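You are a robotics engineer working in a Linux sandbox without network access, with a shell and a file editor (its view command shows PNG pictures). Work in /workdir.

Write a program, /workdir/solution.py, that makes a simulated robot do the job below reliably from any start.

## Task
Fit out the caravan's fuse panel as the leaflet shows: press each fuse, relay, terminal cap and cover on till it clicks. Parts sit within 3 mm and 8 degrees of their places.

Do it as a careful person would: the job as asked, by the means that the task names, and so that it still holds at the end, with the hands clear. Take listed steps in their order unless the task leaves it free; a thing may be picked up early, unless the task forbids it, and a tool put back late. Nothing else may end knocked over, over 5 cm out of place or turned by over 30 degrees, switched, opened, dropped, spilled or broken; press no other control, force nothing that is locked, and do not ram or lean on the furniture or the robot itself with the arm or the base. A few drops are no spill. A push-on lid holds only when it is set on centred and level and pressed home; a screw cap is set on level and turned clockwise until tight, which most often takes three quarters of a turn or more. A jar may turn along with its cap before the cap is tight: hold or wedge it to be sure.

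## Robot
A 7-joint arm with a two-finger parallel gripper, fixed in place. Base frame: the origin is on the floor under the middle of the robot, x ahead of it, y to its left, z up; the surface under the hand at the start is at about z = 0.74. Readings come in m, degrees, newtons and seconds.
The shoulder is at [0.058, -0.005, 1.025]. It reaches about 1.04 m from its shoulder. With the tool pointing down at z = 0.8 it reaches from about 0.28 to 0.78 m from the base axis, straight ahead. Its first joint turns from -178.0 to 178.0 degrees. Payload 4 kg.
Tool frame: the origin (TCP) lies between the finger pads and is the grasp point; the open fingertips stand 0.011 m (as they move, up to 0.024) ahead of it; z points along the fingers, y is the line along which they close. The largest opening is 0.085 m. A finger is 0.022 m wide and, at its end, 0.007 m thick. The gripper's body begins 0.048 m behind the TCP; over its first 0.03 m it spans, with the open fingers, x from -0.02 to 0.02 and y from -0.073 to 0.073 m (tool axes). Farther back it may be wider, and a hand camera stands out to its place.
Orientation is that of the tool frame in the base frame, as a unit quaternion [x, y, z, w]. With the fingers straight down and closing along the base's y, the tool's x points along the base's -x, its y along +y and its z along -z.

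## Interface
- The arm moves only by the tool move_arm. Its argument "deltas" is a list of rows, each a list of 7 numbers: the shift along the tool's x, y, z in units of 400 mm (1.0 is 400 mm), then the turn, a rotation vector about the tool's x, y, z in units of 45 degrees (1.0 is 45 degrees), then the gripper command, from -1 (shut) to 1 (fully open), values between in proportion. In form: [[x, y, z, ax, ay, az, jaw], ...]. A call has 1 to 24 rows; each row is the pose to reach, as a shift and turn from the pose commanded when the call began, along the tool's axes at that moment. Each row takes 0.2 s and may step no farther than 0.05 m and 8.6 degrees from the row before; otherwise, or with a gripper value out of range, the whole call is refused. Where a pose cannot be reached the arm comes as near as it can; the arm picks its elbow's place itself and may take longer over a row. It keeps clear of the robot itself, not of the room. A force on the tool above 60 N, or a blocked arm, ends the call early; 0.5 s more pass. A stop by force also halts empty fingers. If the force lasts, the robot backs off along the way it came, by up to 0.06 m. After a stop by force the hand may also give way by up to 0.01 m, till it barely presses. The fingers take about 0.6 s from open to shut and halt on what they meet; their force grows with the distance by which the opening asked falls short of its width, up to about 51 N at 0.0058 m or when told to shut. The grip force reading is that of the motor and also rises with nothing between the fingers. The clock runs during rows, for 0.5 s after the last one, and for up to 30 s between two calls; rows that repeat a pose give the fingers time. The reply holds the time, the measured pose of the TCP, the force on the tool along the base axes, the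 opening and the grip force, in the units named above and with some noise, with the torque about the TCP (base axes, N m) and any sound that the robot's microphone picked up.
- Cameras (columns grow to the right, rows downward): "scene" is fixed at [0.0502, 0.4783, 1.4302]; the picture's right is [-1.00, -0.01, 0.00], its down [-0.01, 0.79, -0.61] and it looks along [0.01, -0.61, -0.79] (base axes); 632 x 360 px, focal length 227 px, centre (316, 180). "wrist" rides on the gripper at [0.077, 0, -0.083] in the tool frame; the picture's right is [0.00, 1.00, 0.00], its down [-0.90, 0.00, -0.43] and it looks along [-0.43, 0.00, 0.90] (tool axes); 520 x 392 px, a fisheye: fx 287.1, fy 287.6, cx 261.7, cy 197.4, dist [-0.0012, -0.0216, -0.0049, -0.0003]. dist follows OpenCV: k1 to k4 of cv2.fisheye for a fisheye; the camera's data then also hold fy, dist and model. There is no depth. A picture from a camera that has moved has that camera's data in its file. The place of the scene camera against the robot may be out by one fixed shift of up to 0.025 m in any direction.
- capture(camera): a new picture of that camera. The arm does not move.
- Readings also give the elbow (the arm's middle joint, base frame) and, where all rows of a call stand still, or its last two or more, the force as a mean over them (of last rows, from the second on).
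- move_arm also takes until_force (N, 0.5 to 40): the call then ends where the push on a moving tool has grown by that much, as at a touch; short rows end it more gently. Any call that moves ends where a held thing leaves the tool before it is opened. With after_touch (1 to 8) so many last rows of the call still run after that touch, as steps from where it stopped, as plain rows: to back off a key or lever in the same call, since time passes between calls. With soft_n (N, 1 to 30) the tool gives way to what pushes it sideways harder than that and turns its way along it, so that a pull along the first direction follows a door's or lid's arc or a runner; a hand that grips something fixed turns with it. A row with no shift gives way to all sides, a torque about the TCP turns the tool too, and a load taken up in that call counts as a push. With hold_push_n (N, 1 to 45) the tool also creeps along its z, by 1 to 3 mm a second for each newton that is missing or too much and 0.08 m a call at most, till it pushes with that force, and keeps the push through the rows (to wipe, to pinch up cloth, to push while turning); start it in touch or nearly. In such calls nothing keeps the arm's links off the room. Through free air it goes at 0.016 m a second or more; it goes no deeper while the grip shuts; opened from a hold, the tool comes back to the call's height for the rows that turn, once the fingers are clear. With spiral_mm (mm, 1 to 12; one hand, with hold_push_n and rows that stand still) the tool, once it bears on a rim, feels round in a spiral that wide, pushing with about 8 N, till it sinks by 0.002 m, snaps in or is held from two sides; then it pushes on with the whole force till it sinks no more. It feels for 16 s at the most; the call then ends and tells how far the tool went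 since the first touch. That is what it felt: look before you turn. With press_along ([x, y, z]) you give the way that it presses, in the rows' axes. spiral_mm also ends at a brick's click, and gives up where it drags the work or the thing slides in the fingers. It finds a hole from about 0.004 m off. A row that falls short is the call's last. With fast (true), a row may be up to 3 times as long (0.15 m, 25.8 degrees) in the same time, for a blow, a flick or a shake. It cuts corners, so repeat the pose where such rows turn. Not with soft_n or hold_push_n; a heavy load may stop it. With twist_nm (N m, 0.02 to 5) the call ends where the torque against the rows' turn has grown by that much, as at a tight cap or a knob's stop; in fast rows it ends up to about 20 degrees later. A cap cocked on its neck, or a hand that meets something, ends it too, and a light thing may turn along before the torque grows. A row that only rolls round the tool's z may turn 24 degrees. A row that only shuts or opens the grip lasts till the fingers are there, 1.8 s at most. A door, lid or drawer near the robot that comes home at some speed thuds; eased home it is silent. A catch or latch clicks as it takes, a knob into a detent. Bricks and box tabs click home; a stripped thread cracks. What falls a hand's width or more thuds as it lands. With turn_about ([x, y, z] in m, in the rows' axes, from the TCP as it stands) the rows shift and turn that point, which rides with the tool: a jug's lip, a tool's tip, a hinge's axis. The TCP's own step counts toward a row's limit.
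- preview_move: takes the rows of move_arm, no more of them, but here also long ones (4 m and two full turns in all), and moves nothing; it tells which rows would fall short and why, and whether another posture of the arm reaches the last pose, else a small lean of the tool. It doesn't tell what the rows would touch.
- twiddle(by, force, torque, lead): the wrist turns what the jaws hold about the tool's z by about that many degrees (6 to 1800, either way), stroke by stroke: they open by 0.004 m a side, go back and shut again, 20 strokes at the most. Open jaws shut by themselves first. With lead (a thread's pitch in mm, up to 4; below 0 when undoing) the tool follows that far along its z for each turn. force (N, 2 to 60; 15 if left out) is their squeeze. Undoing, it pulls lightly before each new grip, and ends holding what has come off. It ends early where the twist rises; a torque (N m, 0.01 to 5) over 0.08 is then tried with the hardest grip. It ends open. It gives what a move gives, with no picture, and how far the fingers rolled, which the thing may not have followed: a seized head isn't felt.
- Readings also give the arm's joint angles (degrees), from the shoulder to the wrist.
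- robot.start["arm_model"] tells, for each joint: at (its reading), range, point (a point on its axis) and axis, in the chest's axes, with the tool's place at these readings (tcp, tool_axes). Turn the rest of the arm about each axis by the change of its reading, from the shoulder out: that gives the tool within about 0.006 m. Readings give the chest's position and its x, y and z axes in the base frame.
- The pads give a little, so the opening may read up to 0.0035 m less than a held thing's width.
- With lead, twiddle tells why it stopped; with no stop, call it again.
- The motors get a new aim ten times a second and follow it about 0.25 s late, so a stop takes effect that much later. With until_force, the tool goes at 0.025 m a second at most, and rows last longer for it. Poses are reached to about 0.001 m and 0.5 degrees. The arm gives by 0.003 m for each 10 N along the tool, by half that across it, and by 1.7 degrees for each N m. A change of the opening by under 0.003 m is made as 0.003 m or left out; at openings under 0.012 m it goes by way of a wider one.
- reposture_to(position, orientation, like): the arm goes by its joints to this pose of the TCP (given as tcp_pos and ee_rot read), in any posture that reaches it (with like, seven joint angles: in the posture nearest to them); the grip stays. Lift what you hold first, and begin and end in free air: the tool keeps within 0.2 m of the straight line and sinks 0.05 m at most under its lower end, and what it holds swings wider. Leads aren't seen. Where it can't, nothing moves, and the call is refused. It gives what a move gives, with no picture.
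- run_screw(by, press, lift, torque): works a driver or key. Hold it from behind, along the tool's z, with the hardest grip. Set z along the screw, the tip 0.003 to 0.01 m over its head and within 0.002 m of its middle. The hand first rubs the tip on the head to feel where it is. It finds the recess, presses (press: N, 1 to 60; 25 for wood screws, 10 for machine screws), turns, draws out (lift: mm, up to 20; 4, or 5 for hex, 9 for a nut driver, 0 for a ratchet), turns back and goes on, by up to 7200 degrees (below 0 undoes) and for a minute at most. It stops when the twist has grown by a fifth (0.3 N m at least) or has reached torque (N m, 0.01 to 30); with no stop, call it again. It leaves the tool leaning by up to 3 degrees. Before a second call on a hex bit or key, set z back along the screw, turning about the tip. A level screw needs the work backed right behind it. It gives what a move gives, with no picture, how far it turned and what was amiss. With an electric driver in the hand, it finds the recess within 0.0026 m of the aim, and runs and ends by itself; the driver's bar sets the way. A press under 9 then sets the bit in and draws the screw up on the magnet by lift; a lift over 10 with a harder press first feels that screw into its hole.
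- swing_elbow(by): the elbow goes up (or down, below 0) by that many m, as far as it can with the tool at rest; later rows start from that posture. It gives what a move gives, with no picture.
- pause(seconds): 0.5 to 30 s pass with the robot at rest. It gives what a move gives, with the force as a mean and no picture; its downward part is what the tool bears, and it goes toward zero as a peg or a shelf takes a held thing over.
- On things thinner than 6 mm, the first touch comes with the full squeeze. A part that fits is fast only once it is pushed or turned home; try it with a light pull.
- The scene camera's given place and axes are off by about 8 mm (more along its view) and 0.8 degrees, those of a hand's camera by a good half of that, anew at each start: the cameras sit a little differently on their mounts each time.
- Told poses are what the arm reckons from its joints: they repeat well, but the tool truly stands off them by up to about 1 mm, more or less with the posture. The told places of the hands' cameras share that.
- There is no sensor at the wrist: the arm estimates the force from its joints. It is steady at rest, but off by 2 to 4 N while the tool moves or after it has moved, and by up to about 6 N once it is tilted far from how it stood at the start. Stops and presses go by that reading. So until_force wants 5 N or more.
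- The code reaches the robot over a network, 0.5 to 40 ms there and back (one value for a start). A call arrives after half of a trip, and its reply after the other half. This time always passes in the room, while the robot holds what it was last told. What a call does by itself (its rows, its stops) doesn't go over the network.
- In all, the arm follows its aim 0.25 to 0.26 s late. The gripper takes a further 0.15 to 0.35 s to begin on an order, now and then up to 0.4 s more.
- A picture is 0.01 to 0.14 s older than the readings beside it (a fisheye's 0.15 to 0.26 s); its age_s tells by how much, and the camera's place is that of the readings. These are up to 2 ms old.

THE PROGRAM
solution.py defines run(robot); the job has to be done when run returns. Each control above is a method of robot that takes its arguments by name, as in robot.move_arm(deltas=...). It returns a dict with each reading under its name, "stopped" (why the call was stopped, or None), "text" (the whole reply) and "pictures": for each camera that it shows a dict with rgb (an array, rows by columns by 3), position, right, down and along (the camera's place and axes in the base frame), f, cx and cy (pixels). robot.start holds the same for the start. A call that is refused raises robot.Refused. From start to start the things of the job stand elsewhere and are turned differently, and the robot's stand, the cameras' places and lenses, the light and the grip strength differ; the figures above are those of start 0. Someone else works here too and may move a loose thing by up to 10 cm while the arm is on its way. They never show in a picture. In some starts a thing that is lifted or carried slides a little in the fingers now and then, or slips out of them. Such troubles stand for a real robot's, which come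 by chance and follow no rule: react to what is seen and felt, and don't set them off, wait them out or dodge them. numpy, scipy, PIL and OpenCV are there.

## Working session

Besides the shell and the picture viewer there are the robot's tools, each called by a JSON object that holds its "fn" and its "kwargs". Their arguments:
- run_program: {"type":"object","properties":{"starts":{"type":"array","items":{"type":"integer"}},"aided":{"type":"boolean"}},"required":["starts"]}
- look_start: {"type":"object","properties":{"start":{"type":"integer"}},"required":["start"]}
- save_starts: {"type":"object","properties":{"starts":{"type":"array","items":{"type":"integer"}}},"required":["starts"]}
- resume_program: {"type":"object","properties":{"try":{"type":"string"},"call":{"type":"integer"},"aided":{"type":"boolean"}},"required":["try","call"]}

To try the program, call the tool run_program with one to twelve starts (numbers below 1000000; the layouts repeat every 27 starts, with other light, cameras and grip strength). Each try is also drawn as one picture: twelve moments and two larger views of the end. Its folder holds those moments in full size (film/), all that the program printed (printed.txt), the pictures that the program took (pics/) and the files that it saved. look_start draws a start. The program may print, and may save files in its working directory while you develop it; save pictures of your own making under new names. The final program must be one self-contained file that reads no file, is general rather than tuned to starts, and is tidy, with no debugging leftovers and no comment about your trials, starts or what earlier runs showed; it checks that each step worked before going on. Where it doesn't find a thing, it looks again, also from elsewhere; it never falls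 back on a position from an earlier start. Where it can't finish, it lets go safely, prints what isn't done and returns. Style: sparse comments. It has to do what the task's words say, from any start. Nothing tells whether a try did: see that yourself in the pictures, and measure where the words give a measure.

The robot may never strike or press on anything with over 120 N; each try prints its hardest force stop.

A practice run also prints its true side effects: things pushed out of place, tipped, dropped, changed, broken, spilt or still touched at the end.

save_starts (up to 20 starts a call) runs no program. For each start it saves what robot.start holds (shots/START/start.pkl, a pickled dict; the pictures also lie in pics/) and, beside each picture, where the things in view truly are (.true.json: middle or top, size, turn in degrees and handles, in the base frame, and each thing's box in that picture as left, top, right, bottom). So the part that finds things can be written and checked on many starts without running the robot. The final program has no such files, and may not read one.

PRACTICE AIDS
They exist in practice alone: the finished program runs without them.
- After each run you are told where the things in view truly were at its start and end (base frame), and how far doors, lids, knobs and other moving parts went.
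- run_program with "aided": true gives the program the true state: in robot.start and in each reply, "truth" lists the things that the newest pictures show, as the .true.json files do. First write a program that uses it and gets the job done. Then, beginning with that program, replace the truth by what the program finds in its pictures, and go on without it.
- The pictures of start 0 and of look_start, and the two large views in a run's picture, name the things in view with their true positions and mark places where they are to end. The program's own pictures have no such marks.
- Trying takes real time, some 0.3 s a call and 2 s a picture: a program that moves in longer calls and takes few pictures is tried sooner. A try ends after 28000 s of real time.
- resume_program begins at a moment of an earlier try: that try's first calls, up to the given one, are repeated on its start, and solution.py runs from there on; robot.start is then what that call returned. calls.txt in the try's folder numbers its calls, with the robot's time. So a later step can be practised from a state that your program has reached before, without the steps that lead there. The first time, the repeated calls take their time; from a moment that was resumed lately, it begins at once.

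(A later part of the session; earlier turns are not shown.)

```bash
cd /workdir && cat src/25_paint.py src/30_panel.py src/40_shapes.py
```

```text
TABLE_RGB = np.array([150, 119, 96], np.float32)
HUES = {'red': (-2, 0.32), 'orange': (32, 0.36), 'yellow': (70, 0.38),
        'green': (138, 0.14), 'blue': (-116, 0.15), 'purple': (-65, 0.16)}


def ramp(values, zero, one):
    return np.clip((values - zero) / (one - zero), 0, 1)


def paint_maps(rgb):
    """For each paint, how surely each pixel has it. The picture is balanced so that the table has TABLE_RGB."""
    red, green, blue = cv2.split(cv2.GaussianBlur(rgb, (0, 0), 0.6))
    light = np.maximum(np.maximum(red, green), blue)
    a, b = (red - green) / (np.minimum(light, 150) + 30), (green - blue) / (np.minimum(light, 150) + 30)
    strengths = [a * np.cos(np.radians(hue)).item() + b * np.sin(np.radians(hue)).item() for hue, _ in HUES.values()]
    strongest = np.maximum.reduce(strengths)
    maps = {colour: ramp(strength, least - 0.07, least + 0.07) * (strength >= strongest)
            for (colour, (_, least)), strength in zip(HUES.items(), strengths)}
    plain = 1 - np.maximum.reduce(list(maps.values()))
    warmth = cv2.GaussianBlur((0.8 * (red - green) + 0.6 * (green - blue)) / (light + 30), (0, 0), 0.6)
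    neutral = plain * ramp(warmth, 0.185, 0.125)
    dark, bright = ramp(light + 300 * warmth, 135, 110), ramp(light - 600 * warmth, 125, 155)
    maps['black'] = np.minimum(dark, plain * ramp(warmth, 0.15, 0.09))
    maps['metal'] = neutral * (1 - dark) * ramp(light, 75, 105) * ramp(b, -0.1, -0.05) * ramp(a, -0.1, -0.05)
    maps['white'] = maps['metal'] * bright
    maps['clear'] = maps['metal']
    maps['table'] = (plain - neutral) * ramp(light, 225, 205) * ramp(np.abs(0.6 * a - 0.8 * b), 0.12, 0.07)
    return maps
# Panel axes: x along the fuse rows toward the relays, y toward the printed title, z up from the table.
PANEL_TOP, BLOCK_TOP, SOCKET_TOP, POST_TOP = 28.3, 35.5, 39.0, 47.0
FUSE_XS, ROW_YS, RELAY_YS = (-108, -82, -56, -30, -4), (30, -30), (44, 0, -44)
RELAY_X, POST_X = 52, 108
LABEL_RGB = {'red': (205, 50, 50), 'orange': (240, 125, 45), 'yellow': (240, 195, 45), 'green': (65, 150, 70),
             'blue': (55, 100, 185), 'purple': (130, 80, 170), 'black': (60, 60, 62)}
ROW_COLOURS = (('red', 'orange', 'blue', 'red', 'yellow'), ('blue', 'green', 'orange', 'yellow', 'red'))
RELAY_COLOURS, CAP_COLOURS = ('black', 'purple', 'black'), ('red', 'black')
PANEL_BODY = box(span(0, 268), span(0, 140), (0, PANEL_TOP))
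PANEL_TABS = [box(span(x, 16), span(0, 18), (0, 4)) for x in (-142, 142)]
PANEL_BLOCKS = ([box(span(-56, 130), span(y, 25), (PANEL_TOP, BLOCK_TOP)) for y in ROW_YS]
                + [box(span(RELAY_X, 17), span(y, 24), (PANEL_TOP, SOCKET_TOP)) for y in RELAY_YS])
PANEL_POSTS = [box(span(POST_X, 12), span(y, 12), (PANEL_TOP, POST_TOP)) for y in ROW_YS]


def rectangle(x, y, width, height, z):
    return np.array([[x + i * width / 2, y + j * height / 2, z] for i, j in ((-1, -1), (1, -1), (1, 1), (-1, 1))]) * MM


def circle(x, y, radius, z, n=24):
    return np.array([[x, y, z] + radius * bearing(a) for a in np.arange(n) * 360 / n]) * MM


PANEL_PRINT = ([(rectangle(x, y - 21, 22, 11, PANEL_TOP), colour)
                for y, row in zip(ROW_YS, ROW_COLOURS) for x, colour in zip(FUSE_XS, row)]
               + [(rectangle(RELAY_X + 20, y, 13, 28, PANEL_TOP), colour) for y, colour in zip(RELAY_YS, RELAY_COLOURS)]
               + [(circle(POST_X, y, 15, PANEL_TOP), colour) for y, colour in zip(ROW_YS, CAP_COLOURS)])


def outline_points(polygons, pitch=3 * MM):
    points, tangents = [], []
    for polygon in polygons:
        for a, b in zip(polygon, np.roll(polygon, -1, 0)):
            n = max(1, int(np.linalg.norm(b - a) / pitch))
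            points += [a + (b - a) * (k + 1) / (n + 1) for k in range(n)]
            tangents += [unit(b - a)] * n
    return np.array(points), np.array(tangents)


PRINT_POINTS, PRINT_TANGENTS = outline_points([polygon for polygon, _ in PANEL_PRINT])


def panel_template(yaw, pitch):
    """The panel from above on a table-coloured ground, and the mask of the panel with a rim."""
    size, fine = 2 * round(0.17 / pitch) + 1, 3
    image, mask = np.full((size * fine, size * fine, 3), (160, 115, 85), np.uint8), np.zeros((size, size), np.uint8)

    def pixels(polygon, scale):
        return np.round((((polygon @ turn(z=yaw).T)[:, :2] / pitch + size / 2) * scale - 0.5) * 16).astype(np.int32)

    cv2.fillConvexPoly(mask, pixels(rectangle(0, 0, 288, 160, 0), 1), 1, shift=4)
    cv2.fillConvexPoly(image, pixels(rectangle(0, 0, 268, 140, 0), fine), (225, 220, 215), shift=4)
    for polygon, colour in PANEL_PRINT + [(corners(b)[[0, 4, 6, 2]], 'black') for b in PANEL_BLOCKS]:
        cv2.fillConvexPoly(image, pixels(polygon, fine), LABEL_RGB[colour], shift=4)
    return cv2.resize(image, (size, size), interpolation=cv2.INTER_AREA).astype(np.float32), mask.astype(np.float32)


def match_template(view, middle, half, pitch, yaws, template, least_seen=0.45):
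    """Best correlation of a level template with the picture, over places and yaws: score, place and yaw."""
    points = grid(middle, half, pitch)
    pixels = view.project(points)
    seen = (sample(view.clear, pixels) > 0.99).astype(np.float32)
    blur = max(0.4, 0.4 * pitch * view.focal[0] / np.linalg.norm(view.eye - middle))
    image = sample(cv2.GaussianBlur(view.rgb, (0, 0), blur), pixels).min(-1) * seen
    best = -1.0, None, None

    def slide(a, b):
        return cv2.matchTemplate(a, b, cv2.TM_CCORR)

    for yaw in yaws:
        pattern, mask = template(yaw, pitch)
        pattern = pattern.min(-1) * mask
        n = np.maximum(slide(seen, mask), 1)
        sum_image, sum_pattern = slide(image, mask), slide(seen, pattern)
        spread = (np.maximum(slide(image * image, mask) - sum_image ** 2 / n, 50 * n)
                  * np.maximum(slide(seen, pattern * pattern) - sum_pattern ** 2 / n, 50 * n))
        share = n / mask.sum()
        score = (slide(image, pattern) - sum_image * sum_pattern / n) / np.sqrt(spread)
        score *= (share > least_seen) * (0.8 + 0.2 * share)
        row, column = np.unravel_index(score.argmax(), score.shape)
        if score[row, column] > best[0]:
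            best = score[row, column], points[row + len(mask) // 2, column + len(mask) // 2], yaw
    return best


def spot_panel(view, table, near=None):
    """The panel's pose as one picture shows it, or None."""
    z = table + PANEL_TOP * MM
    if near is None:
        middle = view.on_level(view.centre, z)
        score, place, yaw = match_template(view, middle, 0.65, 5 * MM, np.arange(0, 360, 6), panel_template)
        if score < 0.4:
            return None
    else:
        place, yaw = np.array([*near[:2, 3], z]), heading(near[:3, 0])
    score, place, yaw = match_template(view, place, 0.2, 1.5 * MM, yaw + np.arange(-4, 4.1), panel_template, 0.3)
    return frame([*place[:2], table], turn(z=yaw)) if score > 0.5 else None


def print_edges(view, panel, reach):
    """Model points on the outlines of the panel's labels, with the picture's edges that belong to them."""
    eye = apply(inverse(panel), view.eye)
    points = apply(panel, PRINT_POINTS)
    good = view.shows(points) & (angle_between(view.eye - points, UP) < 68)
    for b in PANEL_BLOCKS + PANEL_POSTS:
        good &= ~box_blocks(b, PRINT_POINTS, eye, -0.9 * MM)
    tangents = PRINT_TANGENTS[good] @ panel[:3, :3].T
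    pixels, normals, contrast = find_edges(view, points[good], tangents, reach, np.cross(UP, tangents))
    return PRINT_POINTS[good][contrast > 25], pixels[contrast > 25], normals[contrast > 25]


def refine_panel(view, panel, reaches=(4, 2, 1.5), slack=(2, 2, 2, 0.1, 0.1, 0.3)):
    """The label edges that one picture shows once the panel's pose is fitted to it; None if too few fit."""
    start, step = panel, np.zeros(6)
    for reach in reaches:
        edges = points, pixels, normals = print_edges(view, panel, reach)
        if len(points) < 40:
            return None

        def errors(step):
            return np.sum((view.project(apply(nudged(start, step), points)) - pixels) * normals, 1)

        step = least_squares(lambda s: np.r_[soften(errors(s), reach / 4), 0.5 * s / slack], step).x
        panel = nudged(start, step)
    return edges if np.mean(np.abs(errors(step)) < 0.8) > 0.7 else None


def calibrate(views, edges, panel, mount):
    """Fits the camera's seat on its mount and the panel's place to the label edges of several pictures."""
    def unpack(x):
        return x[:6], nudged(panel, [*x[6:8], 0, 0, 0, x[8]]), x[9], x[10:].reshape(-1, 6)

    def residuals(x):
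        seat, pose, spread, sway = unpack(x)
        errors = [np.sum((view.project(apply(nudged(pose, off), points), nudged(view.told, seat)) - pixels) * normals, 1)
                  for view, (points, pixels, normals), off in zip(views, edges, sway)]
        return np.r_[soften(np.concatenate(errors) - spread, 0.5) / 0.6,
                     (sway / [0.4, 0.4, 0.4, 0.04, 0.04, 0.04]).ravel(), seat / [6, 6, 6, 0.6, 0.6, 0.6]]

    fit = least_squares(residuals, np.r_[mount, np.zeros(4 + 6 * len(views))])
    log('    calibrated', np.round(fit.x[:10], 2), np.round(fit.x[10:].reshape(-1, 6)[:, :3], 1).tolist(), np.median(np.abs(fit.fun)))  # DBG
    return unpack(fit.x)[:2]
class Solid:
    """Convex pieces of one paint, kept as edges with the two faces that meet there."""

    def __init__(self, pieces):
        self.clouds, points, ends, planes = [], [], [], []
        for piece in pieces:
            hull, first = ConvexHull(piece), len(points)
            for face, (triangle, neighbours) in enumerate(zip(hull.simplices, hull.neighbors)):
                for k, other in enumerate(neighbours):
                    normal, other_normal = hull.equations[[face, other], :3]
                    if other > face and normal @ other_normal < 0.9999:
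                        a, b = piece[np.delete(triangle, k)]
                        a, b = (a, b) if np.cross(normal, other_normal) @ (b - a) < 0 else (b, a)
                        n = int(np.ceil(np.linalg.norm(b - a) / 0.036))
                        ends += [(len(points) + i, len(points) + i + 1) for i in range(n)]
                        planes += [hull.equations[[face, other]]] * n
                        points += list(np.linspace(a, b, n + 1))
            self.clouds.append(np.unique(np.round(points[first:], 7), axis=0))
        self.points, index = np.unique(np.round(points, 7), axis=0, return_inverse=True)
        self.ends, self.planes = index.ravel()[ends], np.array(planes)

    def outline(self, view, poses):
        """The silhouettes' edges in pixels, for many poses at once: whose they are, their starts and their steps."""
        eyes = np.einsum('hji,hj->hi', poses[:, :3, :3], view.eye - poses[:, :3, 3])
        facing = np.tensordot(eyes, self.planes[..., :3], (1, 2)) + self.planes[..., 3] > 0
        owner, edge = np.nonzero(facing[..., 0] != facing[..., 1])
        pixels = view.project(self.points @ poses[:, :3, :3].transpose(0, 2, 1) + poses[:, None, :3, 3])
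        forward = facing[owner, edge, 0].astype(int)
        start = pixels[owner, self.ends[edge, 1 - forward]]
        return owner, start, pixels[owner, self.ends[edge, forward]] - start

    def area(self, view, pose):
        _, start, step = self.outline(view, pose[None])
        return np.sum(start[:, 0] * step[:, 1] - start[:, 1] * step[:, 0]) / 2


class Shape:
    """A kind of thing. A part's origin is where it meets its seat, z is up when fitted, and it is gripped along y."""

    def __init__(self, name, body, blades=(), ups=((0, 0, 1),)):
        self.name, self.body = name, Solid(body)
        self.blades = Solid(blades) if blades else None
        self.clouds = self.body.clouds + (self.blades.clouds if blades else [])
        self.points = np.concatenate(self.clouds)
        self.core, self.bounds = extent(self.body.points), extent(self.points)
        self.middle = self.core.mean(0)
        self.radius = np.linalg.norm(self.points - self.middle, axis=1).max()
        self.ups = unit(ups)
        self.pitch = 12 * MM if self.radius > 0.2 else min(self.radius / 7, 4 * MM)
        self.skin = np.concatenate([hull_skin(cloud, self.pitch) for cloud in self.clouds])

    def resting(self, up, yaw, spot):
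        """The pose in which the thing rests on a level spot with its axis `up` upward."""
        R = turn(z=yaw) @ Rotation.align_vectors([UP], [up])[0].as_matrix()
        place = spot - R @ self.middle
        return frame([*place[:2], spot[2] - (self.points @ up).min()], R)


def block(x, y, z):
    return corners(box(x, y, z))


FUSE = Shape('fuse', [np.r_[block(span(0, 5), span(0, 18.4), (0, 12)), block(span(0, 6), span(0, 19.1), (10, 12))]],
             [block(span(0, 0.7), span(y, 5.2), (-6.5, 0)) for y in (-4.65, 4.65)],
             ups=[(1, 0, 0.05), (0, 1, 0), (0, 0, -1)])
RELAY = Shape('relay', [block(span(0, 16), span(0, 23), (0, 25))],
              [block(span(x, 0.8), span(y, 6.3), (-10, 0)) for x in (-4, 4) for y in (-5, 5)],
              ups=[(1, 0, 0), (0, 1, 0), (0, 0, -1), (0, 0, 1)])
CAP = Shape('terminal cap', [np.r_[circle(0, 0, 9.6, 0, 12), circle(0, 0, 9.6, 18, 12), circle(0, 0, 7.8, 21, 12)]],
            ups=[(0, 0, 1), (1, 0, 0), (0, 0, -1)])
COVER = Shape('fuse cover', [block(span(0, 136), span(0, 31), (0, 25))], ups=[(0, 0, 1), (1, 0, 0), (0, 1, 0)])
FUSE_HOLDER = Shape('fuse holder', [block(span(0, 160), span(0, 40), (0, 12))])
RELAY_HOLDER = Shape('relay holder', [block(span(0, 132), span(0, 40), (0, 8))])
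LEAFLET = Shape('leaflet', [np.r_[block(span(0, 420), (-96, 96), (0, 2)), block(span(0, 420), (44, 50), (263, 265))]])

NODES, WEIGHTS = np.polynomial.legendre.leggauss(5)


class Evidence:
    """What one picture says for and against a paint near some place, summed quickly over any silhouette."""

    def __init__(self, view, paint, unknown, around):
        self.view = view
        pixels = view.project(around)
        self.low = np.clip(pixels.min(0) - 12, 0, np.array(unknown.shape[::-1]) - 24).astype(int)
        high = np.maximum(pixels.max(0) + 12, self.low + 24).astype(int)
        window = np.s_[self.low[1]:high[1], self.low[0]:high[0]]
        own, table = view.paints[paint][window], view.paints['table'][window]
        valid = view.clear[window] * ~unknown[window]
        self.votes = (own - table - 0.3 * np.maximum(1 - own - table, 0)) * valid
        self.flows = [self.flow(self.votes), self.flow(valid)]

    @staticmethod
    def flow(values):
        """A field whose outflow from any region is the sum of the values inside it."""
        size = [cv2.getOptimalDFTSize(n + 16) for n in values.shape]
        spectrum = np.fft.rfft2(values, size)
        ky, kx = 2j * np.pi * np.fft.fftfreq(size[0])[:, None], 2j * np.pi * np.fft.rfftfreq(size[1])
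        potential = spectrum / (kx * kx + ky * ky + 1e-12)
        across = np.fft.irfft2(potential * kx, size) + spectrum[0, 0].real / np.prod(size) * np.arange(size[1])
        return np.dstack([across, np.fft.irfft2(potential * ky, size)]).astype(np.float32)

    def total(self, solid, poses, which=0):
        owner, start, step = solid.outline(self.view, poses)
        size = np.array(self.flows[0].shape[1::-1]) - 9
        start, end = np.clip(start - self.low, 0, size), np.clip(start + step - self.low, 0, size)
        step = end - start
        flow = np.tensordot(WEIGHTS / 2, sample(self.flows[which], start + step * (NODES[:, None, None] + 1) / 2), 1)
        return np.bincount(owner, flow[:, 0] * step[:, 1] - flow[:, 1] * step[:, 0], len(poses))


def climb(score, starts, pivot, spread, rounds, tries, axes=np.eye(3)):
    """Random search that improves many poses at once. `spread` is in mm and degrees along the given axes."""
    random = np.random.default_rng(0)
    means, shapes = np.zeros((len(starts), 6)), np.tile(np.eye(6), (len(starts), 1, 1))
    pivots = starts[:, :3, :3] @ pivot + starts[:, :3, 3]

    def moved(steps):
        steps = steps * spread
        R = Rotation.from_rotvec(steps[..., 3:].reshape(-1, 3) @ axes.T, degrees=True).as_matrix()
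        poses = np.repeat(starts[:, None], steps.shape[1], 1)
        poses[..., :3, :3] = R.reshape(*steps.shape[:2], 3, 3) @ poses[..., :3, :3]
        poses[..., :3, 3] = pivots[:, None] + steps[..., :3] @ axes.T * MM - poses[..., :3, :3] @ pivot
        return poses.reshape(-1, 4, 4)

    for _ in range(rounds):
        noise = random.normal(size=(len(starts), tries // 2, 6))
        steps = means[:, None] + np.concatenate([noise, -noise], 1) @ np.linalg.cholesky(shapes).transpose(0, 2, 1)
        order = np.argsort(-score(moved(steps)).reshape(len(starts), -1), axis=1)[:, :tries // 5]
        best = np.take_along_axis(steps, order[..., None], 1) - means[:, None]
        means += best.mean(1)
        shapes = 0.3 * shapes + 0.7 * best.transpose(0, 2, 1) @ best / best.shape[1] + 1e-6 * np.eye(6)
    poses = moved(means[:, None])
    return poses, score(poses)
```

```bash
cd /workdir && cat src/50_scene.py
```

```text
SHAPES_BY_PAINT = {'white': (FUSE_HOLDER, RELAY_HOLDER), 'clear': (COVER,), 'red': (FUSE, CAP), 'orange': (FUSE,),
                   'yellow': (FUSE,), 'green': (FUSE,), 'blue': (FUSE,), 'purple': (RELAY,), 'black': (RELAY, CAP)}
PANEL_WALLS = ([box(span(x, 1), span(0, 140), (0, PANEL_TOP)) for x in (-134, 134)]
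               + [box(span(0, 268), span(y, 1), (0, PANEL_TOP)) for y in (-70, 70)])


class Thing:
    def __init__(self, shape, paint, pose, score=0.0, quality=1.0, detail=0.0):
        self.shape, self.paint, self.pose = shape, paint, pose
        self.score, self.quality, self.detail = score, quality, detail
        self.fitted = False

    def __str__(self):
        return f'{self.paint} {self.shape.name}'

    def told(self): return f'{self} at {apply(self.pose, self.shape.bounds.mean(0)).round(4)} yaw {heading(-self.pose[:3, 2] if self.shape.blades else self.pose[:3, 0]):.1f} up {self.pose[2, :3].round(2)} q {self.quality:.2f} n {self.detail:.0f}'  # DBG
    @property
    def middle(self):
        return apply(self.pose, self.shape.middle)

    @property
    def bottom(self):
        return apply(self.pose, self.shape.points)[:, 2].min()

    def clouds(self, solid=None):
        return [apply(self.pose, cloud) for cloud in (solid or self.shape).clouds]


class Scene:
    """What is known of the table: the panel, the leaflet, the holders and the parts."""

    def __init__(self, panel, views):
        self.panel, self.table = panel, panel[2, 3]
        self.things = []
        points = grid(panel[:3, 3], 0.2, 0.005).reshape(-1, 3)
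        points = points[box_distance(PANEL_BODY, apply(inverse(panel), points)) > 0.04]
        colours = np.concatenate([sample(view.rgb, view.project(points[view.shows(points)])) for view in views])
        self.gains = TABLE_RGB / np.median(colours[colours[:, 0] > 1.2 * colours[:, 2]], axis=0)
        for view in views:
            self.paint(view)
        self.edge = self.find_table_edge(views)
        self.find_leaflet(views)

    def paint(self, view):
        view.paints = paint_maps(view.rgb * self.gains)

    def find_table_edge(self, views):
        points = grid(self.panel[:3, 3], 0.9, 0.01)
        shown = [view.shows(points) for view in views]
        wood = sum(seen * sample(view.paints['table'], view.project(points)) for view, seen in zip(views, shown))
        wood = cv2.morphologyEx((wood > 0.6 * sum(shown) + 0.1).astype(np.uint8), cv2.MORPH_OPEN, np.ones((5, 5)))
        labels = cv2.connectedComponents(wood)[1]
        return cv2.convexHull(points[labels == np.bincount(labels[wood > 0]).argmax()][:, :2].astype(np.float32))

    def inside(self, point):
        """How far a place lies inside the table's edge."""
        return cv2.pointPolygonTest(self.edge, (float(point[0]), float(point[1])), True)

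    def find_leaflet(self, views):
        starts = np.array([self.panel @ frame([x, y, 0], turn(z=yaw))
                           for x in (-0.25, 0, 0.25) for y in (0.28, 0.4) for yaw in (-15, 15)])
        room = apply(self.panel, box_skin(box((-500, 500), (150, 550), (0, 270)), 0.05))
        views = sorted(views, key=lambda view: -view.shows(room).sum())[:4]
        evidence = [Evidence(view, 'white', self.unknown(view, 'white'), room) for view in views]

        def score(poses):
            return sum(each.total(LEAFLET.body, poses) for each in evidence)

        poses, scores = climb(score, starts, LEAFLET.middle, np.array([50, 30, 0, 0, 0, 8]), 4, 20)
        poses, scores = climb(score, poses[[scores.argmax()]], LEAFLET.middle, np.array([15, 15, 0, 0, 0, 3]), 10, 40)
        if scores[0] > 0:
            self.things.append(Thing(LEAFLET, 'white', poses[0]))

    def unknown(self, view, paint, but=None, on_panel=False):
        """The pixels that say nothing about a thing of this paint, since something known may account for them."""
        if paint in ('white', 'clear', 'metal') or not on_panel:
            boxes = [PANEL_BODY] + PANEL_TABS + PANEL_BLOCKS + PANEL_POSTS
        else:
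            boxes = PANEL_POSTS + (PANEL_WALLS + PANEL_TABS + PANEL_BLOCKS) * (paint == 'black')
        clouds = [box_skin(b, 0.03) for b in boxes] + [shape for shape, colour in PANEL_PRINT if colour == paint]
        clouds = [apply(self.panel, cloud) for cloud in clouds]
        for thing in self.things:
            if thing is not but:
                grey = {thing.paint, paint} <= {'white', 'clear', 'metal', 'black'}
                if thing.paint == paint or thing.shape is LEAFLET or grey:
                    clouds += thing.clouds()
                elif paint == 'metal' and thing.shape.blades:
                    clouds += thing.clouds(thing.shape.blades)
        return view.covered(clouds, 2)

    def supports(self, view, pixel, height):
        """The spots on the table, the panel or a holder on which a thing seen at this pixel could lie."""
        tops = [(self.panel, b) for b in [PANEL_BODY] + PANEL_BLOCKS]
        tops += [(thing.pose, thing.shape.core) for thing in self.things if thing.paint == 'white' and thing.shape is not LEAFLET]
        spots = []
        for pose, b in [(None, np.zeros((2, 3)))] + tops:
            spot = view.on_level(pixel, self.table + b[1, 2] + height) - height * UP
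            if pose is None:
                if self.inside(spot) > 0.02 and box_distance(PANEL_BODY, apply(inverse(self.panel), spot)) > -1e-6:
                    spots.append(spot)
            elif box_distance(b, apply(inverse(pose), spot)) < 0.002:
                spots.append(spot)
        return spots

    def witnesses(self, views, shape, place):
        """The few pictures that show a place best."""
        probes = place + 0.5 * shape.radius * np.array([bearing(a) for a in range(0, 360, 45)] + [np.zeros(3)])
        worth = [view.shows(probes).mean() * max(unit(view.eye - place)[2] - 0.4, 0) / np.sum((view.eye - place) ** 2)
                 for view in views]
        return [views[i] for i in np.argsort(worth)[::-1][:3] if worth[i] > 0.1 * max(worth)]

    def judge(self, shape, paint, views, place, but=None):
        """Two functions of poses: the pictures' score for a thing there, and the Thing that one pose amounts to."""
        around = place + block(*[span(0, 2.2 * shape.radius / MM + 12)] * 2, (-15, 25))
        on_panel = box_distance(PANEL_BODY, apply(inverse(self.panel), [*place[:2], self.table + MM])) < 0
        body = [Evidence(view, paint, self.unknown(view, paint, but, on_panel), around) for view in views]
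        blades = [Evidence(view, 'metal', self.unknown(view, 'metal', but), around) for view in views if shape.blades]

        def score(poses):
            return (sum(each.total(shape.body, poses) for each in body)
                    + 0.7 * sum(each.total(shape.blades, poses) for each in blades))

        def verdict(pose):
            grown = pose @ frame(-0.4 * shape.middle, 1.4 * np.eye(3))
            (votes, votes_grown), (area, area_grown) = (
                sum(each.total(shape.body, np.array([pose, grown]), which) for each in body) for which in (0, 1))
            halo = (votes_grown - votes) / max(area_grown - area, 1)
            whole = min(shape.body.area(view, pose) for view in views)
            quality = (votes / max(area, 1) - 2 * max(halo, 0)) if area > 0.4 * whole else np.nan
            return Thing(shape, paint, pose, score(pose[None])[0], quality, area)

        return score, verdict

    def fit(self, shape, paint, views, spot, but=None):
        """The pose of a thing that lies near a spot, from the pictures that show it."""
        views = self.witnesses(views, shape, spot)
        if not views:
            return None
        score, verdict = self.judge(shape, paint, views, spot, but)
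        starts = np.array([shape.resting(up, yaw, spot) for up in shape.ups
                           for yaw in range(0, 360 if shape.blades or up[0] else 180, 30)])
        reach = 0.2 * shape.radius / MM + 1
        rough, scores = climb(score, starts, shape.middle, np.array([reach, reach, 0, 0, 0, 10]), 4, 20)
        usual = rough[:, 2, :3] @ shape.ups[0] > 0.9
        rough = rough[[*np.argsort(-scores + 1e9 * ~usual)[:3], *np.argsort(-scores + 1e9 * usual)[:2]]]
        poses, scores = climb(score, rough, shape.middle, np.array([reach / 3, reach / 3, 0, 0, 0, 4]), 9, 40)
        usual = poses[:, 2, :3] @ shape.ups[0] > 0.9
        thing = verdict(poses[np.argmax(scores + 0.05 * np.abs(scores) * usual)])
        if len(views) > 1 and thing.quality < 0.85 and paint != 'white':
            tilt = min(12, 0.25 / shape.radius)
            poses, scores = climb(score, rough, shape.middle, np.array([2, 2, 3, tilt, tilt, tilt]), 14, 60)
            leaning = verdict(poses[scores.argmax()])
            if leaning.score > thing.score + 0.08 * thing.detail and -0.005 < leaning.bottom - spot[2] < 0.016:
                return leaning
        return thing

    def refit(self, thing, views):
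        """The thing as new pictures show it near its known place."""
        score, verdict = self.judge(thing.shape, thing.paint, views, np.array([*thing.middle[:2], thing.bottom]), thing)
        spread = np.array([1.5, 1.5, 0, 0, 0, min(4, 0.07 / thing.shape.radius)])
        return verdict(climb(score, thing.pose[None], thing.shape.middle, spread, 9, 40)[0][0])

    def loose(self, shape=None, paint=None):
        return [thing for thing in self.things if thing.paint != 'white' and not thing.fitted
                and shape in (None, thing.shape) and paint in (None, thing.paint)]

    def update(self, views, spot, radius):
        """Takes the things around a spot anew from the pictures."""
        for thing in list(self.things):
            if np.linalg.norm((thing.middle - spot)[:2]) < radius and not thing.fitted and thing.shape is not LEAFLET:
                if (self.refit(thing, views).quality < 0.3 if thing.paint == 'white'
                        else any(view.shows(thing.middle) for view in views)):
                    self.things.remove(thing)
        self.detect(views, spot, radius + 0.025)

    def add(self, new):
        self.things = [thing for thing in self.things if thing.fitted or thing.paint != new.paint
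                       or np.linalg.norm(thing.middle - new.middle) > 0.5 * new.shape.radius] + [new]

    def detect(self, views, around=np.zeros(3), radius=np.inf):
        """Adds the things that the pictures show and that aren't known yet."""
        for paint, shapes in SHAPES_BY_PAINT.items():
            least = 0.25 * min(np.prod(np.sort(np.ptp(shape.core, axis=0))[::2]) for shape in shapes)
            blobs = []
            for view in views:
                mask = (view.paints[paint] * view.clear > 0.5) & ~self.unknown(view, paint, on_panel=True)
                mask = cv2.morphologyEx(mask.astype(np.uint8), cv2.MORPH_OPEN, np.ones((3, 3)))
                _, _, stats, pixels = cv2.connectedComponentsWithStats(mask)
                for count, pixel in zip(stats[1:, 4], pixels[1:]):
                    place = view.on_level(pixel, self.table + 0.01)
                    distance = np.linalg.norm(place - view.eye)
                    if (least < count * (distance / view.focal[0]) ** 2 < 60 * least and distance < 0.7
                            and np.linalg.norm((place - around)[:2]) < radius):
                        blobs.append((count, view, pixel))
            tried = []
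            for _, view, pixel in sorted(blobs, key=lambda blob: -blob[0]):
                spots = self.supports(view, pixel, 0.5 * np.ptp(shapes[0].core, axis=0).min())
                if not spots or self.unknown(view, paint, on_panel=True)[round(pixel[1]), round(pixel[0])]:
                    continue
                if sum(np.linalg.norm(spots[0] - spot) < 0.01 for spot in tried) < 2:
                    tried.append(spots[0])
                    found = [self.fit(shape, paint, views, spot) for shape in shapes for spot in spots]
                    found = [thing for thing in found if thing and thing.quality > 0.45 and thing.detail > 80]
                    if found:
                        self.add(max(found, key=lambda thing: thing.score))
                        log('   seen', self.things[-1].told())  # DBG
                    else: log('    rejected', paint, spots[0])  # DBG
```

```bash
cd /workdir && cat src/60_planning.py
```

```text
PANEL_SKIN = np.concatenate([box_skin(b, 4 * MM) for b in [PANEL_BODY] + PANEL_TABS + PANEL_BLOCKS + PANEL_POSTS])
LEANS = (0, 12, -12, 24, -24, 36, 48, 57, 65)
# How far above a part's origin the fingers stay as it goes in. A fuse is too low to be seated in the grip.
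FINGER_ROOM = {FUSE: -2.2 * MM, RELAY: 2.5 * MM, CAP: 7 * MM, COVER: 9 * MM}


class Seat:
    """Where a part belongs. `mouth` is how high above it the part first meets its socket."""

    def __init__(self, shape, paint, x, y, z, mouth, name):
        self.shape, self.paint, self.mouth, self.name = shape, paint, mouth * MM, name
        self.place = np.array([x, y, z]) * MM


ROWS = list(zip(ROW_YS, ('back', 'front')))
SEATS = ([Seat(FUSE, paint, x, y, BLOCK_TOP, 6.5, f'{paint} fuse in place {k + 1} of the {row} row')
          for (y, row), paints in zip(ROWS, ROW_COLOURS) for k, (x, paint) in enumerate(zip(FUSE_XS, paints))]
         + [Seat(RELAY, paint, RELAY_X, y, SOCKET_TOP, 10, f'{paint} relay in socket {k + 1}')
            for k, (y, paint) in enumerate(zip(RELAY_YS, RELAY_COLOURS))]
         + [Seat(CAP, paint, POST_X, y, PANEL_TOP, POST_TOP - PANEL_TOP, f'{paint} terminal cap')
            for y, paint in zip(ROW_YS, CAP_COLOURS)]
         + [Seat(COVER, 'clear', FUSE_XS[2], y, PANEL_TOP, BLOCK_TOP - PANEL_TOP, f'cover of the {row} row')
            for y, row in ROWS])


def spins(shape):
    """The turns about its own z that leave a part as it is."""
    return [frame(R=turn(z=angle)) for angle in range(0, 360, 20 if shape is CAP else 180)]


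def boxes_distance(boxes, points):
    d = np.abs(points[:, None] - boxes.mean(1)) - (boxes[:, 1] - boxes[:, 0]) / 2
    return (np.linalg.norm(np.maximum(d, 0), axis=-1) + np.minimum(d.max(-1), 0)).min(1)


class Hand:
    """The room that the hand takes, with the fingers anywhere between two openings, and with its load."""

    def __init__(self, opening, closing_to=None, load=None):
        fingers = finger_boxes(opening)
        if closing_to is not None:
            fingers = [extent(np.r_[a, b]) for a, b in zip(fingers, finger_boxes(closing_to))]
        self.boxes = np.array(fingers + HAND_BOXES + ([] if load is None else [extent(load)]))
        self.trunk = self.boxes[self.boxes[:, 1, 2] < -0.015]
        self.corners, self.trunk_corners = (np.concatenate([corners(b) for b in some]) for some in (self.boxes, self.trunk))
        self.reach = extent(self.corners) + [[-0.025], [0.025]]

    def lowest(self, T):
        return apply(T, self.corners)[:, 2].min()


class Room:
    """What the hand must keep clear of, as points on the things' surfaces."""

    def __init__(self, scene, but=None, floor=0.0):
        self.table = scene.table
        things = [thing for thing in scene.things if thing is not but]
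        clouds = [apply(scene.panel, PANEL_SKIN)] + [apply(thing.pose, thing.shape.skin) for thing in things]
        margins = np.repeat([0] + [0.007 * (thing.shape is LEAFLET) for thing in things], [len(cloud) for cloud in clouds])
        points = np.concatenate(clouds)
        above = points[:, 2] > max(floor, self.table) + 1.5 * MM
        self.points, self.margins = points[above], margins[above]

    def clearance(self, hand, T):
        local = apply(inverse(T), self.points)
        near = np.all((local > hand.reach[0]) & (local < hand.reach[1]), axis=1)
        over_table = apply(T, hand.trunk_corners)[:, 2].min() - self.table
        distances = boxes_distance(hand.boxes, local[near]) - self.margins[near]
        return distances.min(initial=min(3 * over_table - 5 * MM, 0.025))

    def distance(self, shape, pose):
        return box_distance(shape.bounds, apply(inverse(pose), self.points)).min()


class Grasp:
    """A way to take a part: the tool's pose, and the part's pose in the tool once the fingers have squared it."""

    def __init__(self, shape, pose, axis, tool, feel, margin=5 * MM):
        self.shape, self.pose, self.axis, self.tool, self.feel = shape, pose, axis, tool, feel
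        self.width = np.ptp(shape.bounds[:, axis])
        self.opening = self.width + 2 * margin
        self.close_at(tool)

    def close_at(self, tool):
        held, middle = inverse(tool) @ self.pose, self.shape.bounds.mean(0)
        across = held[:3, self.axis] * np.sign(held[1, self.axis])
        R = turn(*np.degrees(np.cross(across, [0, 1, 0]))) @ held[:3, :3]
        self.held = frame(apply(held, middle) * [1, 0, 1] - R @ middle, R)
        self.load = apply(self.held, self.shape.points)


def hand_turns(part, up, for_seat):
    """Tool axes that close across a part and could then hold it with its axis `up` upward."""
    for spin, axis in itertools.product(spins(part.shape), range(part.shape is CAP, 3)):
        pose = part.pose @ spin
        if np.ptp(part.shape.bounds[:, axis]) > 0.06 or abs(up[axis]) > 0.1:
            continue
        for across in (pose[:3, axis], -pose[:3, axis]):
            slope = round(np.degrees(np.arcsin(np.clip(across[2], -1, 1))))
            for rise, lean in itertools.product({slope} if for_seat else {slope, 0, 10, -10, 20, -20}, LEANS):
                if abs(rise) > 35 or abs(rise - slope) > 21:
                    continue
                R = turn(z=heading(across) + 90) @ turn(x=-rise) @ turn(y=-lean) @ DOWNWARD
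                upward = R.T @ pose[:3, :3] @ up
                lean_after = np.degrees(np.arctan2(upward[0], -upward[2]))
                if -29 < lean_after < (29 if for_seat else 65.5):
                    cost = abs(rise - slope) / 8 + abs(rise) / 20 + (abs(lean) + abs(lean_after)) / 50 + 2.5 * (axis == 2)
                    yield R, pose, axis, cost


def grasp_options(part, up, for_seat):
    """Grasps that would hold the part, whatever stands around: each as a cost and the arguments of a Grasp."""
    shape, options = part.shape, []
    along, heights = (a.ravel() * MM for a in np.meshgrid(np.arange(-18, 19, 1 if for_seat else 3), (0, 3, 6, 9, 12)))
    for R, pose, axis, cost in hand_turns(part, up, for_seat):
        low, high = shape.bounds[:, axis]
        tip, reach = fingertip(high - low), (high - low) / 2 + 0.009
        ends = np.array([[x, y, tip] for x in (-PAD_HALF_WIDTH, PAD_HALF_WIDTH) for y in (-reach, reach)]) @ R.T
        middle = apply(pose, shape.bounds.mean(0))
        places = middle - tip * R[:, 2] + along[:, None] * unit(np.cross(UP, R[:, 1]))
        places[:, 2] = part.bottom + heights - ends[:, 2].min()
        places += R[:, 1] * [1, 1, 0] * ((middle - places) @ R[:, 1])[:, None]
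        hold, offside = 1.0, 0.0
        for end in (low, high):
            face = (apply(pose, shape.skin[np.abs(shape.skin[:, axis] - end) < 0.6 * shape.pitch]) - places[:, None]) @ R
            inside = (np.abs(face[..., 0]) < PAD_HALF_WIDTH) & (face[..., 2] < tip) & (face[..., 2] > tip - 0.036)
            hold = np.minimum(hold, inside.sum(1) / min(face.shape[1], 280 * MM ** 2 / shape.pitch ** 2))
            offside += np.abs(face[..., 0].mean(1)) / 2
        good = hold > (0.3 if for_seat else 0.45)
        if for_seat:
            good &= ((places[:, None] + ends - pose[:3, 3]) @ pose[:3, 2]).min(1) >= FINGER_ROOM[shape]
        costs = cost + 6 * (1 - hold) + offside / (8 * MM) + np.abs(heights - 3 * MM) / (30 * MM)
        options += [(costs[i], (shape, pose, axis, frame(places[i], R), heights[i] == 0)) for i in np.nonzero(good)[0]]
    return sorted(options, key=lambda option: option[0])


class Planner:
    def __init__(self, arm, scene):
        self.arm, self.scene = arm, scene
        self.failed = []

    def grasps(self, part, up, for_seat=False):
        """The grasps that the arm can make on a part where it lies, the best first."""
        room, options, hands = Room(self.scene, part, part.bottom), grasp_options(part, up, for_seat), {}
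        queue = sorted((cost + extra, k, margin, False) for k, (cost, _) in enumerate(options)
                       for margin, extra in ((5 * MM, 0), (2.5 * MM, 1.2)))
        while queue:
            cost, k, margin, checked = heapq.heappop(queue)
            grasp = Grasp(*options[k][1], margin)
            if checked:
                grasp.cost = cost  # DBG
                yield grasp
                continue
            ease = min(self.arm.ease(grasp.tool), self.arm.ease(shifted(grasp.tool, 0.05 * UP)))
            if ease < 0 or (for_seat and not self.handy(grasp.tool)):
                continue
            if grasp.opening not in hands:
                hands[grasp.opening] = Hand(grasp.opening, grasp.width)
            hand = hands[grasp.opening]
            clearance = room.clearance(hand, grasp.tool)
            if clearance > 0.8 * MM and boxes_distance(hand.trunk, apply(grasp.held, part.shape.skin)).min() > 3 * MM:
                repeats = sum(np.linalg.norm(T[:3, 3] - grasp.tool[:3, 3]) < 0.012
                              and np.sum(T[:3, :3] * grasp.tool[:3, :3]) > 2.9 for T in self.failed)
                cost += 0.7 * max(6 - clearance / MM, 0) + max(15 - ease, 0) / 10 + 2 * repeats
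                heapq.heappush(queue, (cost + abs(self.arm.roll(grasp.tool) + 60) / 200, k, margin, True))

    def handy(self, tool):
        """Whether a part taken so can be turned upright without a wide swing of the arm."""
        distance = np.linalg.norm((tool[:3, 3] - self.arm.shoulder)[:2])
        return angle_between(tool[:3, 2], -UP) < 40 or (68 < abs(self.arm.roll(tool)) < 130 and 0.27 < distance < 0.58)

    def seated_tool(self, grasp, seat):
        """The tool's pose with the held part on its seat, or None if the hand has no room there."""
        room, hand, found = Room(self.scene), Hand(grasp.width + 8 * MM), []
        for spin in spins(seat.shape):
            tool = self.scene.panel @ frame(seat.place) @ spin @ inverse(grasp.held)
            ease = self.arm.ease(tool)
            clearance = room.clearance(hand, shifted(tool, 6 * MM * UP)) if ease > 0 else 0
            if clearance > 1.5 * MM:
                twist = wrap(swing_and_twist(tool[:3, :3])[1] - heading(self.scene.panel[:3, 0]))
                found.append((max(3 - clearance / MM, 0) + max(10 - ease, 0) / 10 + abs(twist) / 180, tool))
        return min(found, key=lambda each: each[0])[1] if found else None

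    def direct_grasp(self, part, seat):
        """A grasp with which the part goes straight to its seat, or None."""
        squarely = max(np.max(part.shape.ups @ (part.pose @ spin)[2, :3]) for spin in spins(part.shape)) > 0.995
        if not squarely or abs(part.bottom - self.scene.table) > 1.5 * MM:
            return None
        for grasp in itertools.islice(self.grasps(part, UP, True), 8):
            if self.seated_tool(grasp, seat) is not None:
                return grasp

    def placings(self, model, tool, hand, seat, but):
        """Shifts and turns that bring a model part to a free place, where the hand has room in the given pose."""
        room, base = Room(self.scene, but), self.arm.shoulder * [1, 1, 0]
        goal = apply(self.scene.panel, seat.place)
        spots = [(base + r * bearing(azimuth), azimuth) for r in np.arange(0.31, 0.55, 0.025)
                 for azimuth in heading(goal - base) + np.arange(-70, 71, 5)]
        places = [(np.linalg.norm((spot - goal)[:2]) + 0.01 * k, spot, azimuth + roll) for spot, azimuth in spots
                  for k, roll in enumerate((-90, -103, -78, -116)) if self.scene.inside(spot) > 0.08]
        places += [(cost + 0.1, spot, twist + 180) for cost, spot, twist in places]
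        for _, spot, twist in sorted(places, key=lambda place: place[0]):
            placing = frame(spot, turn(z=twist - swing_and_twist(tool[:3, :3])[1]))
            if (room.distance(model.shape, placing @ model.pose) > 0.03 and self.handy(placing @ tool)
                    and self.arm.ease(placing @ tool) > 8 and room.clearance(hand, placing @ tool) > 9 * MM):
                yield placing

    def staging(self, grasps, up, seat, but=None, ready=True):
        """The first of the grasps that can set the part down with its axis `up` upward, with the part's and the
        tool's pose there. If `ready`, the part can then be taken in the way that its seat needs."""
        model = Thing(seat.shape, seat.paint, seat.shape.resting(up, 0, self.scene.table * UP))
        room = Room(self.scene, but)
        if ready:
            options = (Grasp(*arguments) for _, arguments in grasp_options(model, UP, True)[:40])
            second = next((grasp for grasp in options if self.seated_tool(grasp, seat) is not None), None)
            if second is None:
                return None
            placings = self.placings(model, second.tool, Hand(second.opening, second.width), seat, but)
        for grasp in grasps:
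            hand, tool = Hand(grasp.opening, grasp.width), model.pose @ inverse(grasp.held)
            short = self.scene.table - hand.lowest(tool)
            if short > 4 * MM:
                continue
            tool = shifted(tool, max(short, 0) * UP)
            placings, again = itertools.tee(placings if ready else self.placings(model, tool, hand, seat, but))
            for placing in itertools.islice(again, 100):
                if self.arm.ease(placing @ tool) > 5 and room.clearance(hand, placing @ tool) > 6 * MM:
                    return grasp, placing @ model.pose, placing @ tool
        return None

    def plan(self, part, seat):
        """A grasp, with the part's and the tool's pose on a stage if it has to be taken anew; None if there is none."""
        grasp = self.direct_grasp(part, seat)
        if grasp:
            return grasp, None, None
        for up, ready in [(up, ready) for ready in (True, False) for up in part.shape.ups]:
            found = self.staging(itertools.islice(self.grasps(part, up), 12), up, seat, part, ready)
            if found:
                return found
        return None

    def viewpoints(self, spot, least_height):
        """Two poses from which the camera looks down on a spot."""
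        room, hand, azimuth = Room(self.scene), Hand(FULL_OPENING), heading(spot - self.arm.shoulder)
        for height, roll, lean in itertools.product(least_height + np.arange(5) * 0.03, (0, -80, 80), (20, 10, 0, -12, 32, 45)):
            R = hand_axes(azimuth + roll, lean, azimuth)
            eye = spot - height * unit(R @ CAMERA_AXIS - 2 * UP)
            poses = [frame(eye + side * bearing(azimuth + 90) - R @ CAMERA_PLACE, R) for side in (-0.035, 0.035)]
            if all(self.arm.ease(T) > 3 and room.clearance(hand, T) > 0.015 and hand.lowest(T) > self.scene.table + 0.035
                   for T in poses):
                return sorted(poses, key=lambda T: np.linalg.norm(T[:3, 3] - self.arm.pose[:3, 3]))
        raise Trouble('a place cannot be looked at from close by')

    def route(self, target, opening, load=None):
        """A way to a pose over whatever stands between: the raised start, the points passed, the raised target.
        A load is carried low and round the panel."""
        start, room, hand = self.arm.aim, Room(self.scene), Hand(opening, self.arm.opening, load)
        ring = apply(self.scene.panel, rectangle(0, 0, 380, 250, 0))
        detours = [[]] + [[ring[k]] for k in range(4)] + [[ring[k], ring[(k + way) % 4]] for k in range(4) for way in (1, -1)]
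        options = []
        for via in detours:
            line = np.array([start[:3, 3], *via, target[:3, 3]]) * [1, 1, 0]
            middles = np.linspace(line[:-1], line[1:], 40)
            over = box_distance(PANEL_BODY, apply(inverse(self.scene.panel), middles) * [1, 1, 0]) < 0.025
            length = np.linalg.norm(np.diff(line, axis=0), axis=1) @ (1 + 3 * (load is not None) * over.mean(0))
            options += [(length + 2 * lift, via, lift) for lift in (0.03, 0.045, 0.062, 0.08, 0.11, 0.16, 0.22)]
        for margin, least_ease in ((0.011, -3), (0.004, -15)):
            for _, via, lift in sorted(options, key=lambda option: option[0]):
                A, B = (shifted(T, max(self.scene.table + lift - hand.lowest(T), 0) * UP) for T in (start, target))
                via = [[*point[:2], z] for point, z in zip(via, np.linspace(A[2, 3], B[2, 3], len(via) + 2)[1:-1])]
                if all(self.arm.ease(T) > least_ease and room.clearance(hand, T) > margin
                       and hand.lowest(T) > self.scene.table + margin for T in [A] + self.arm.between(A, B, 0.02, via)):
                    return A, via, B
        raise Trouble('there is no free way')
```

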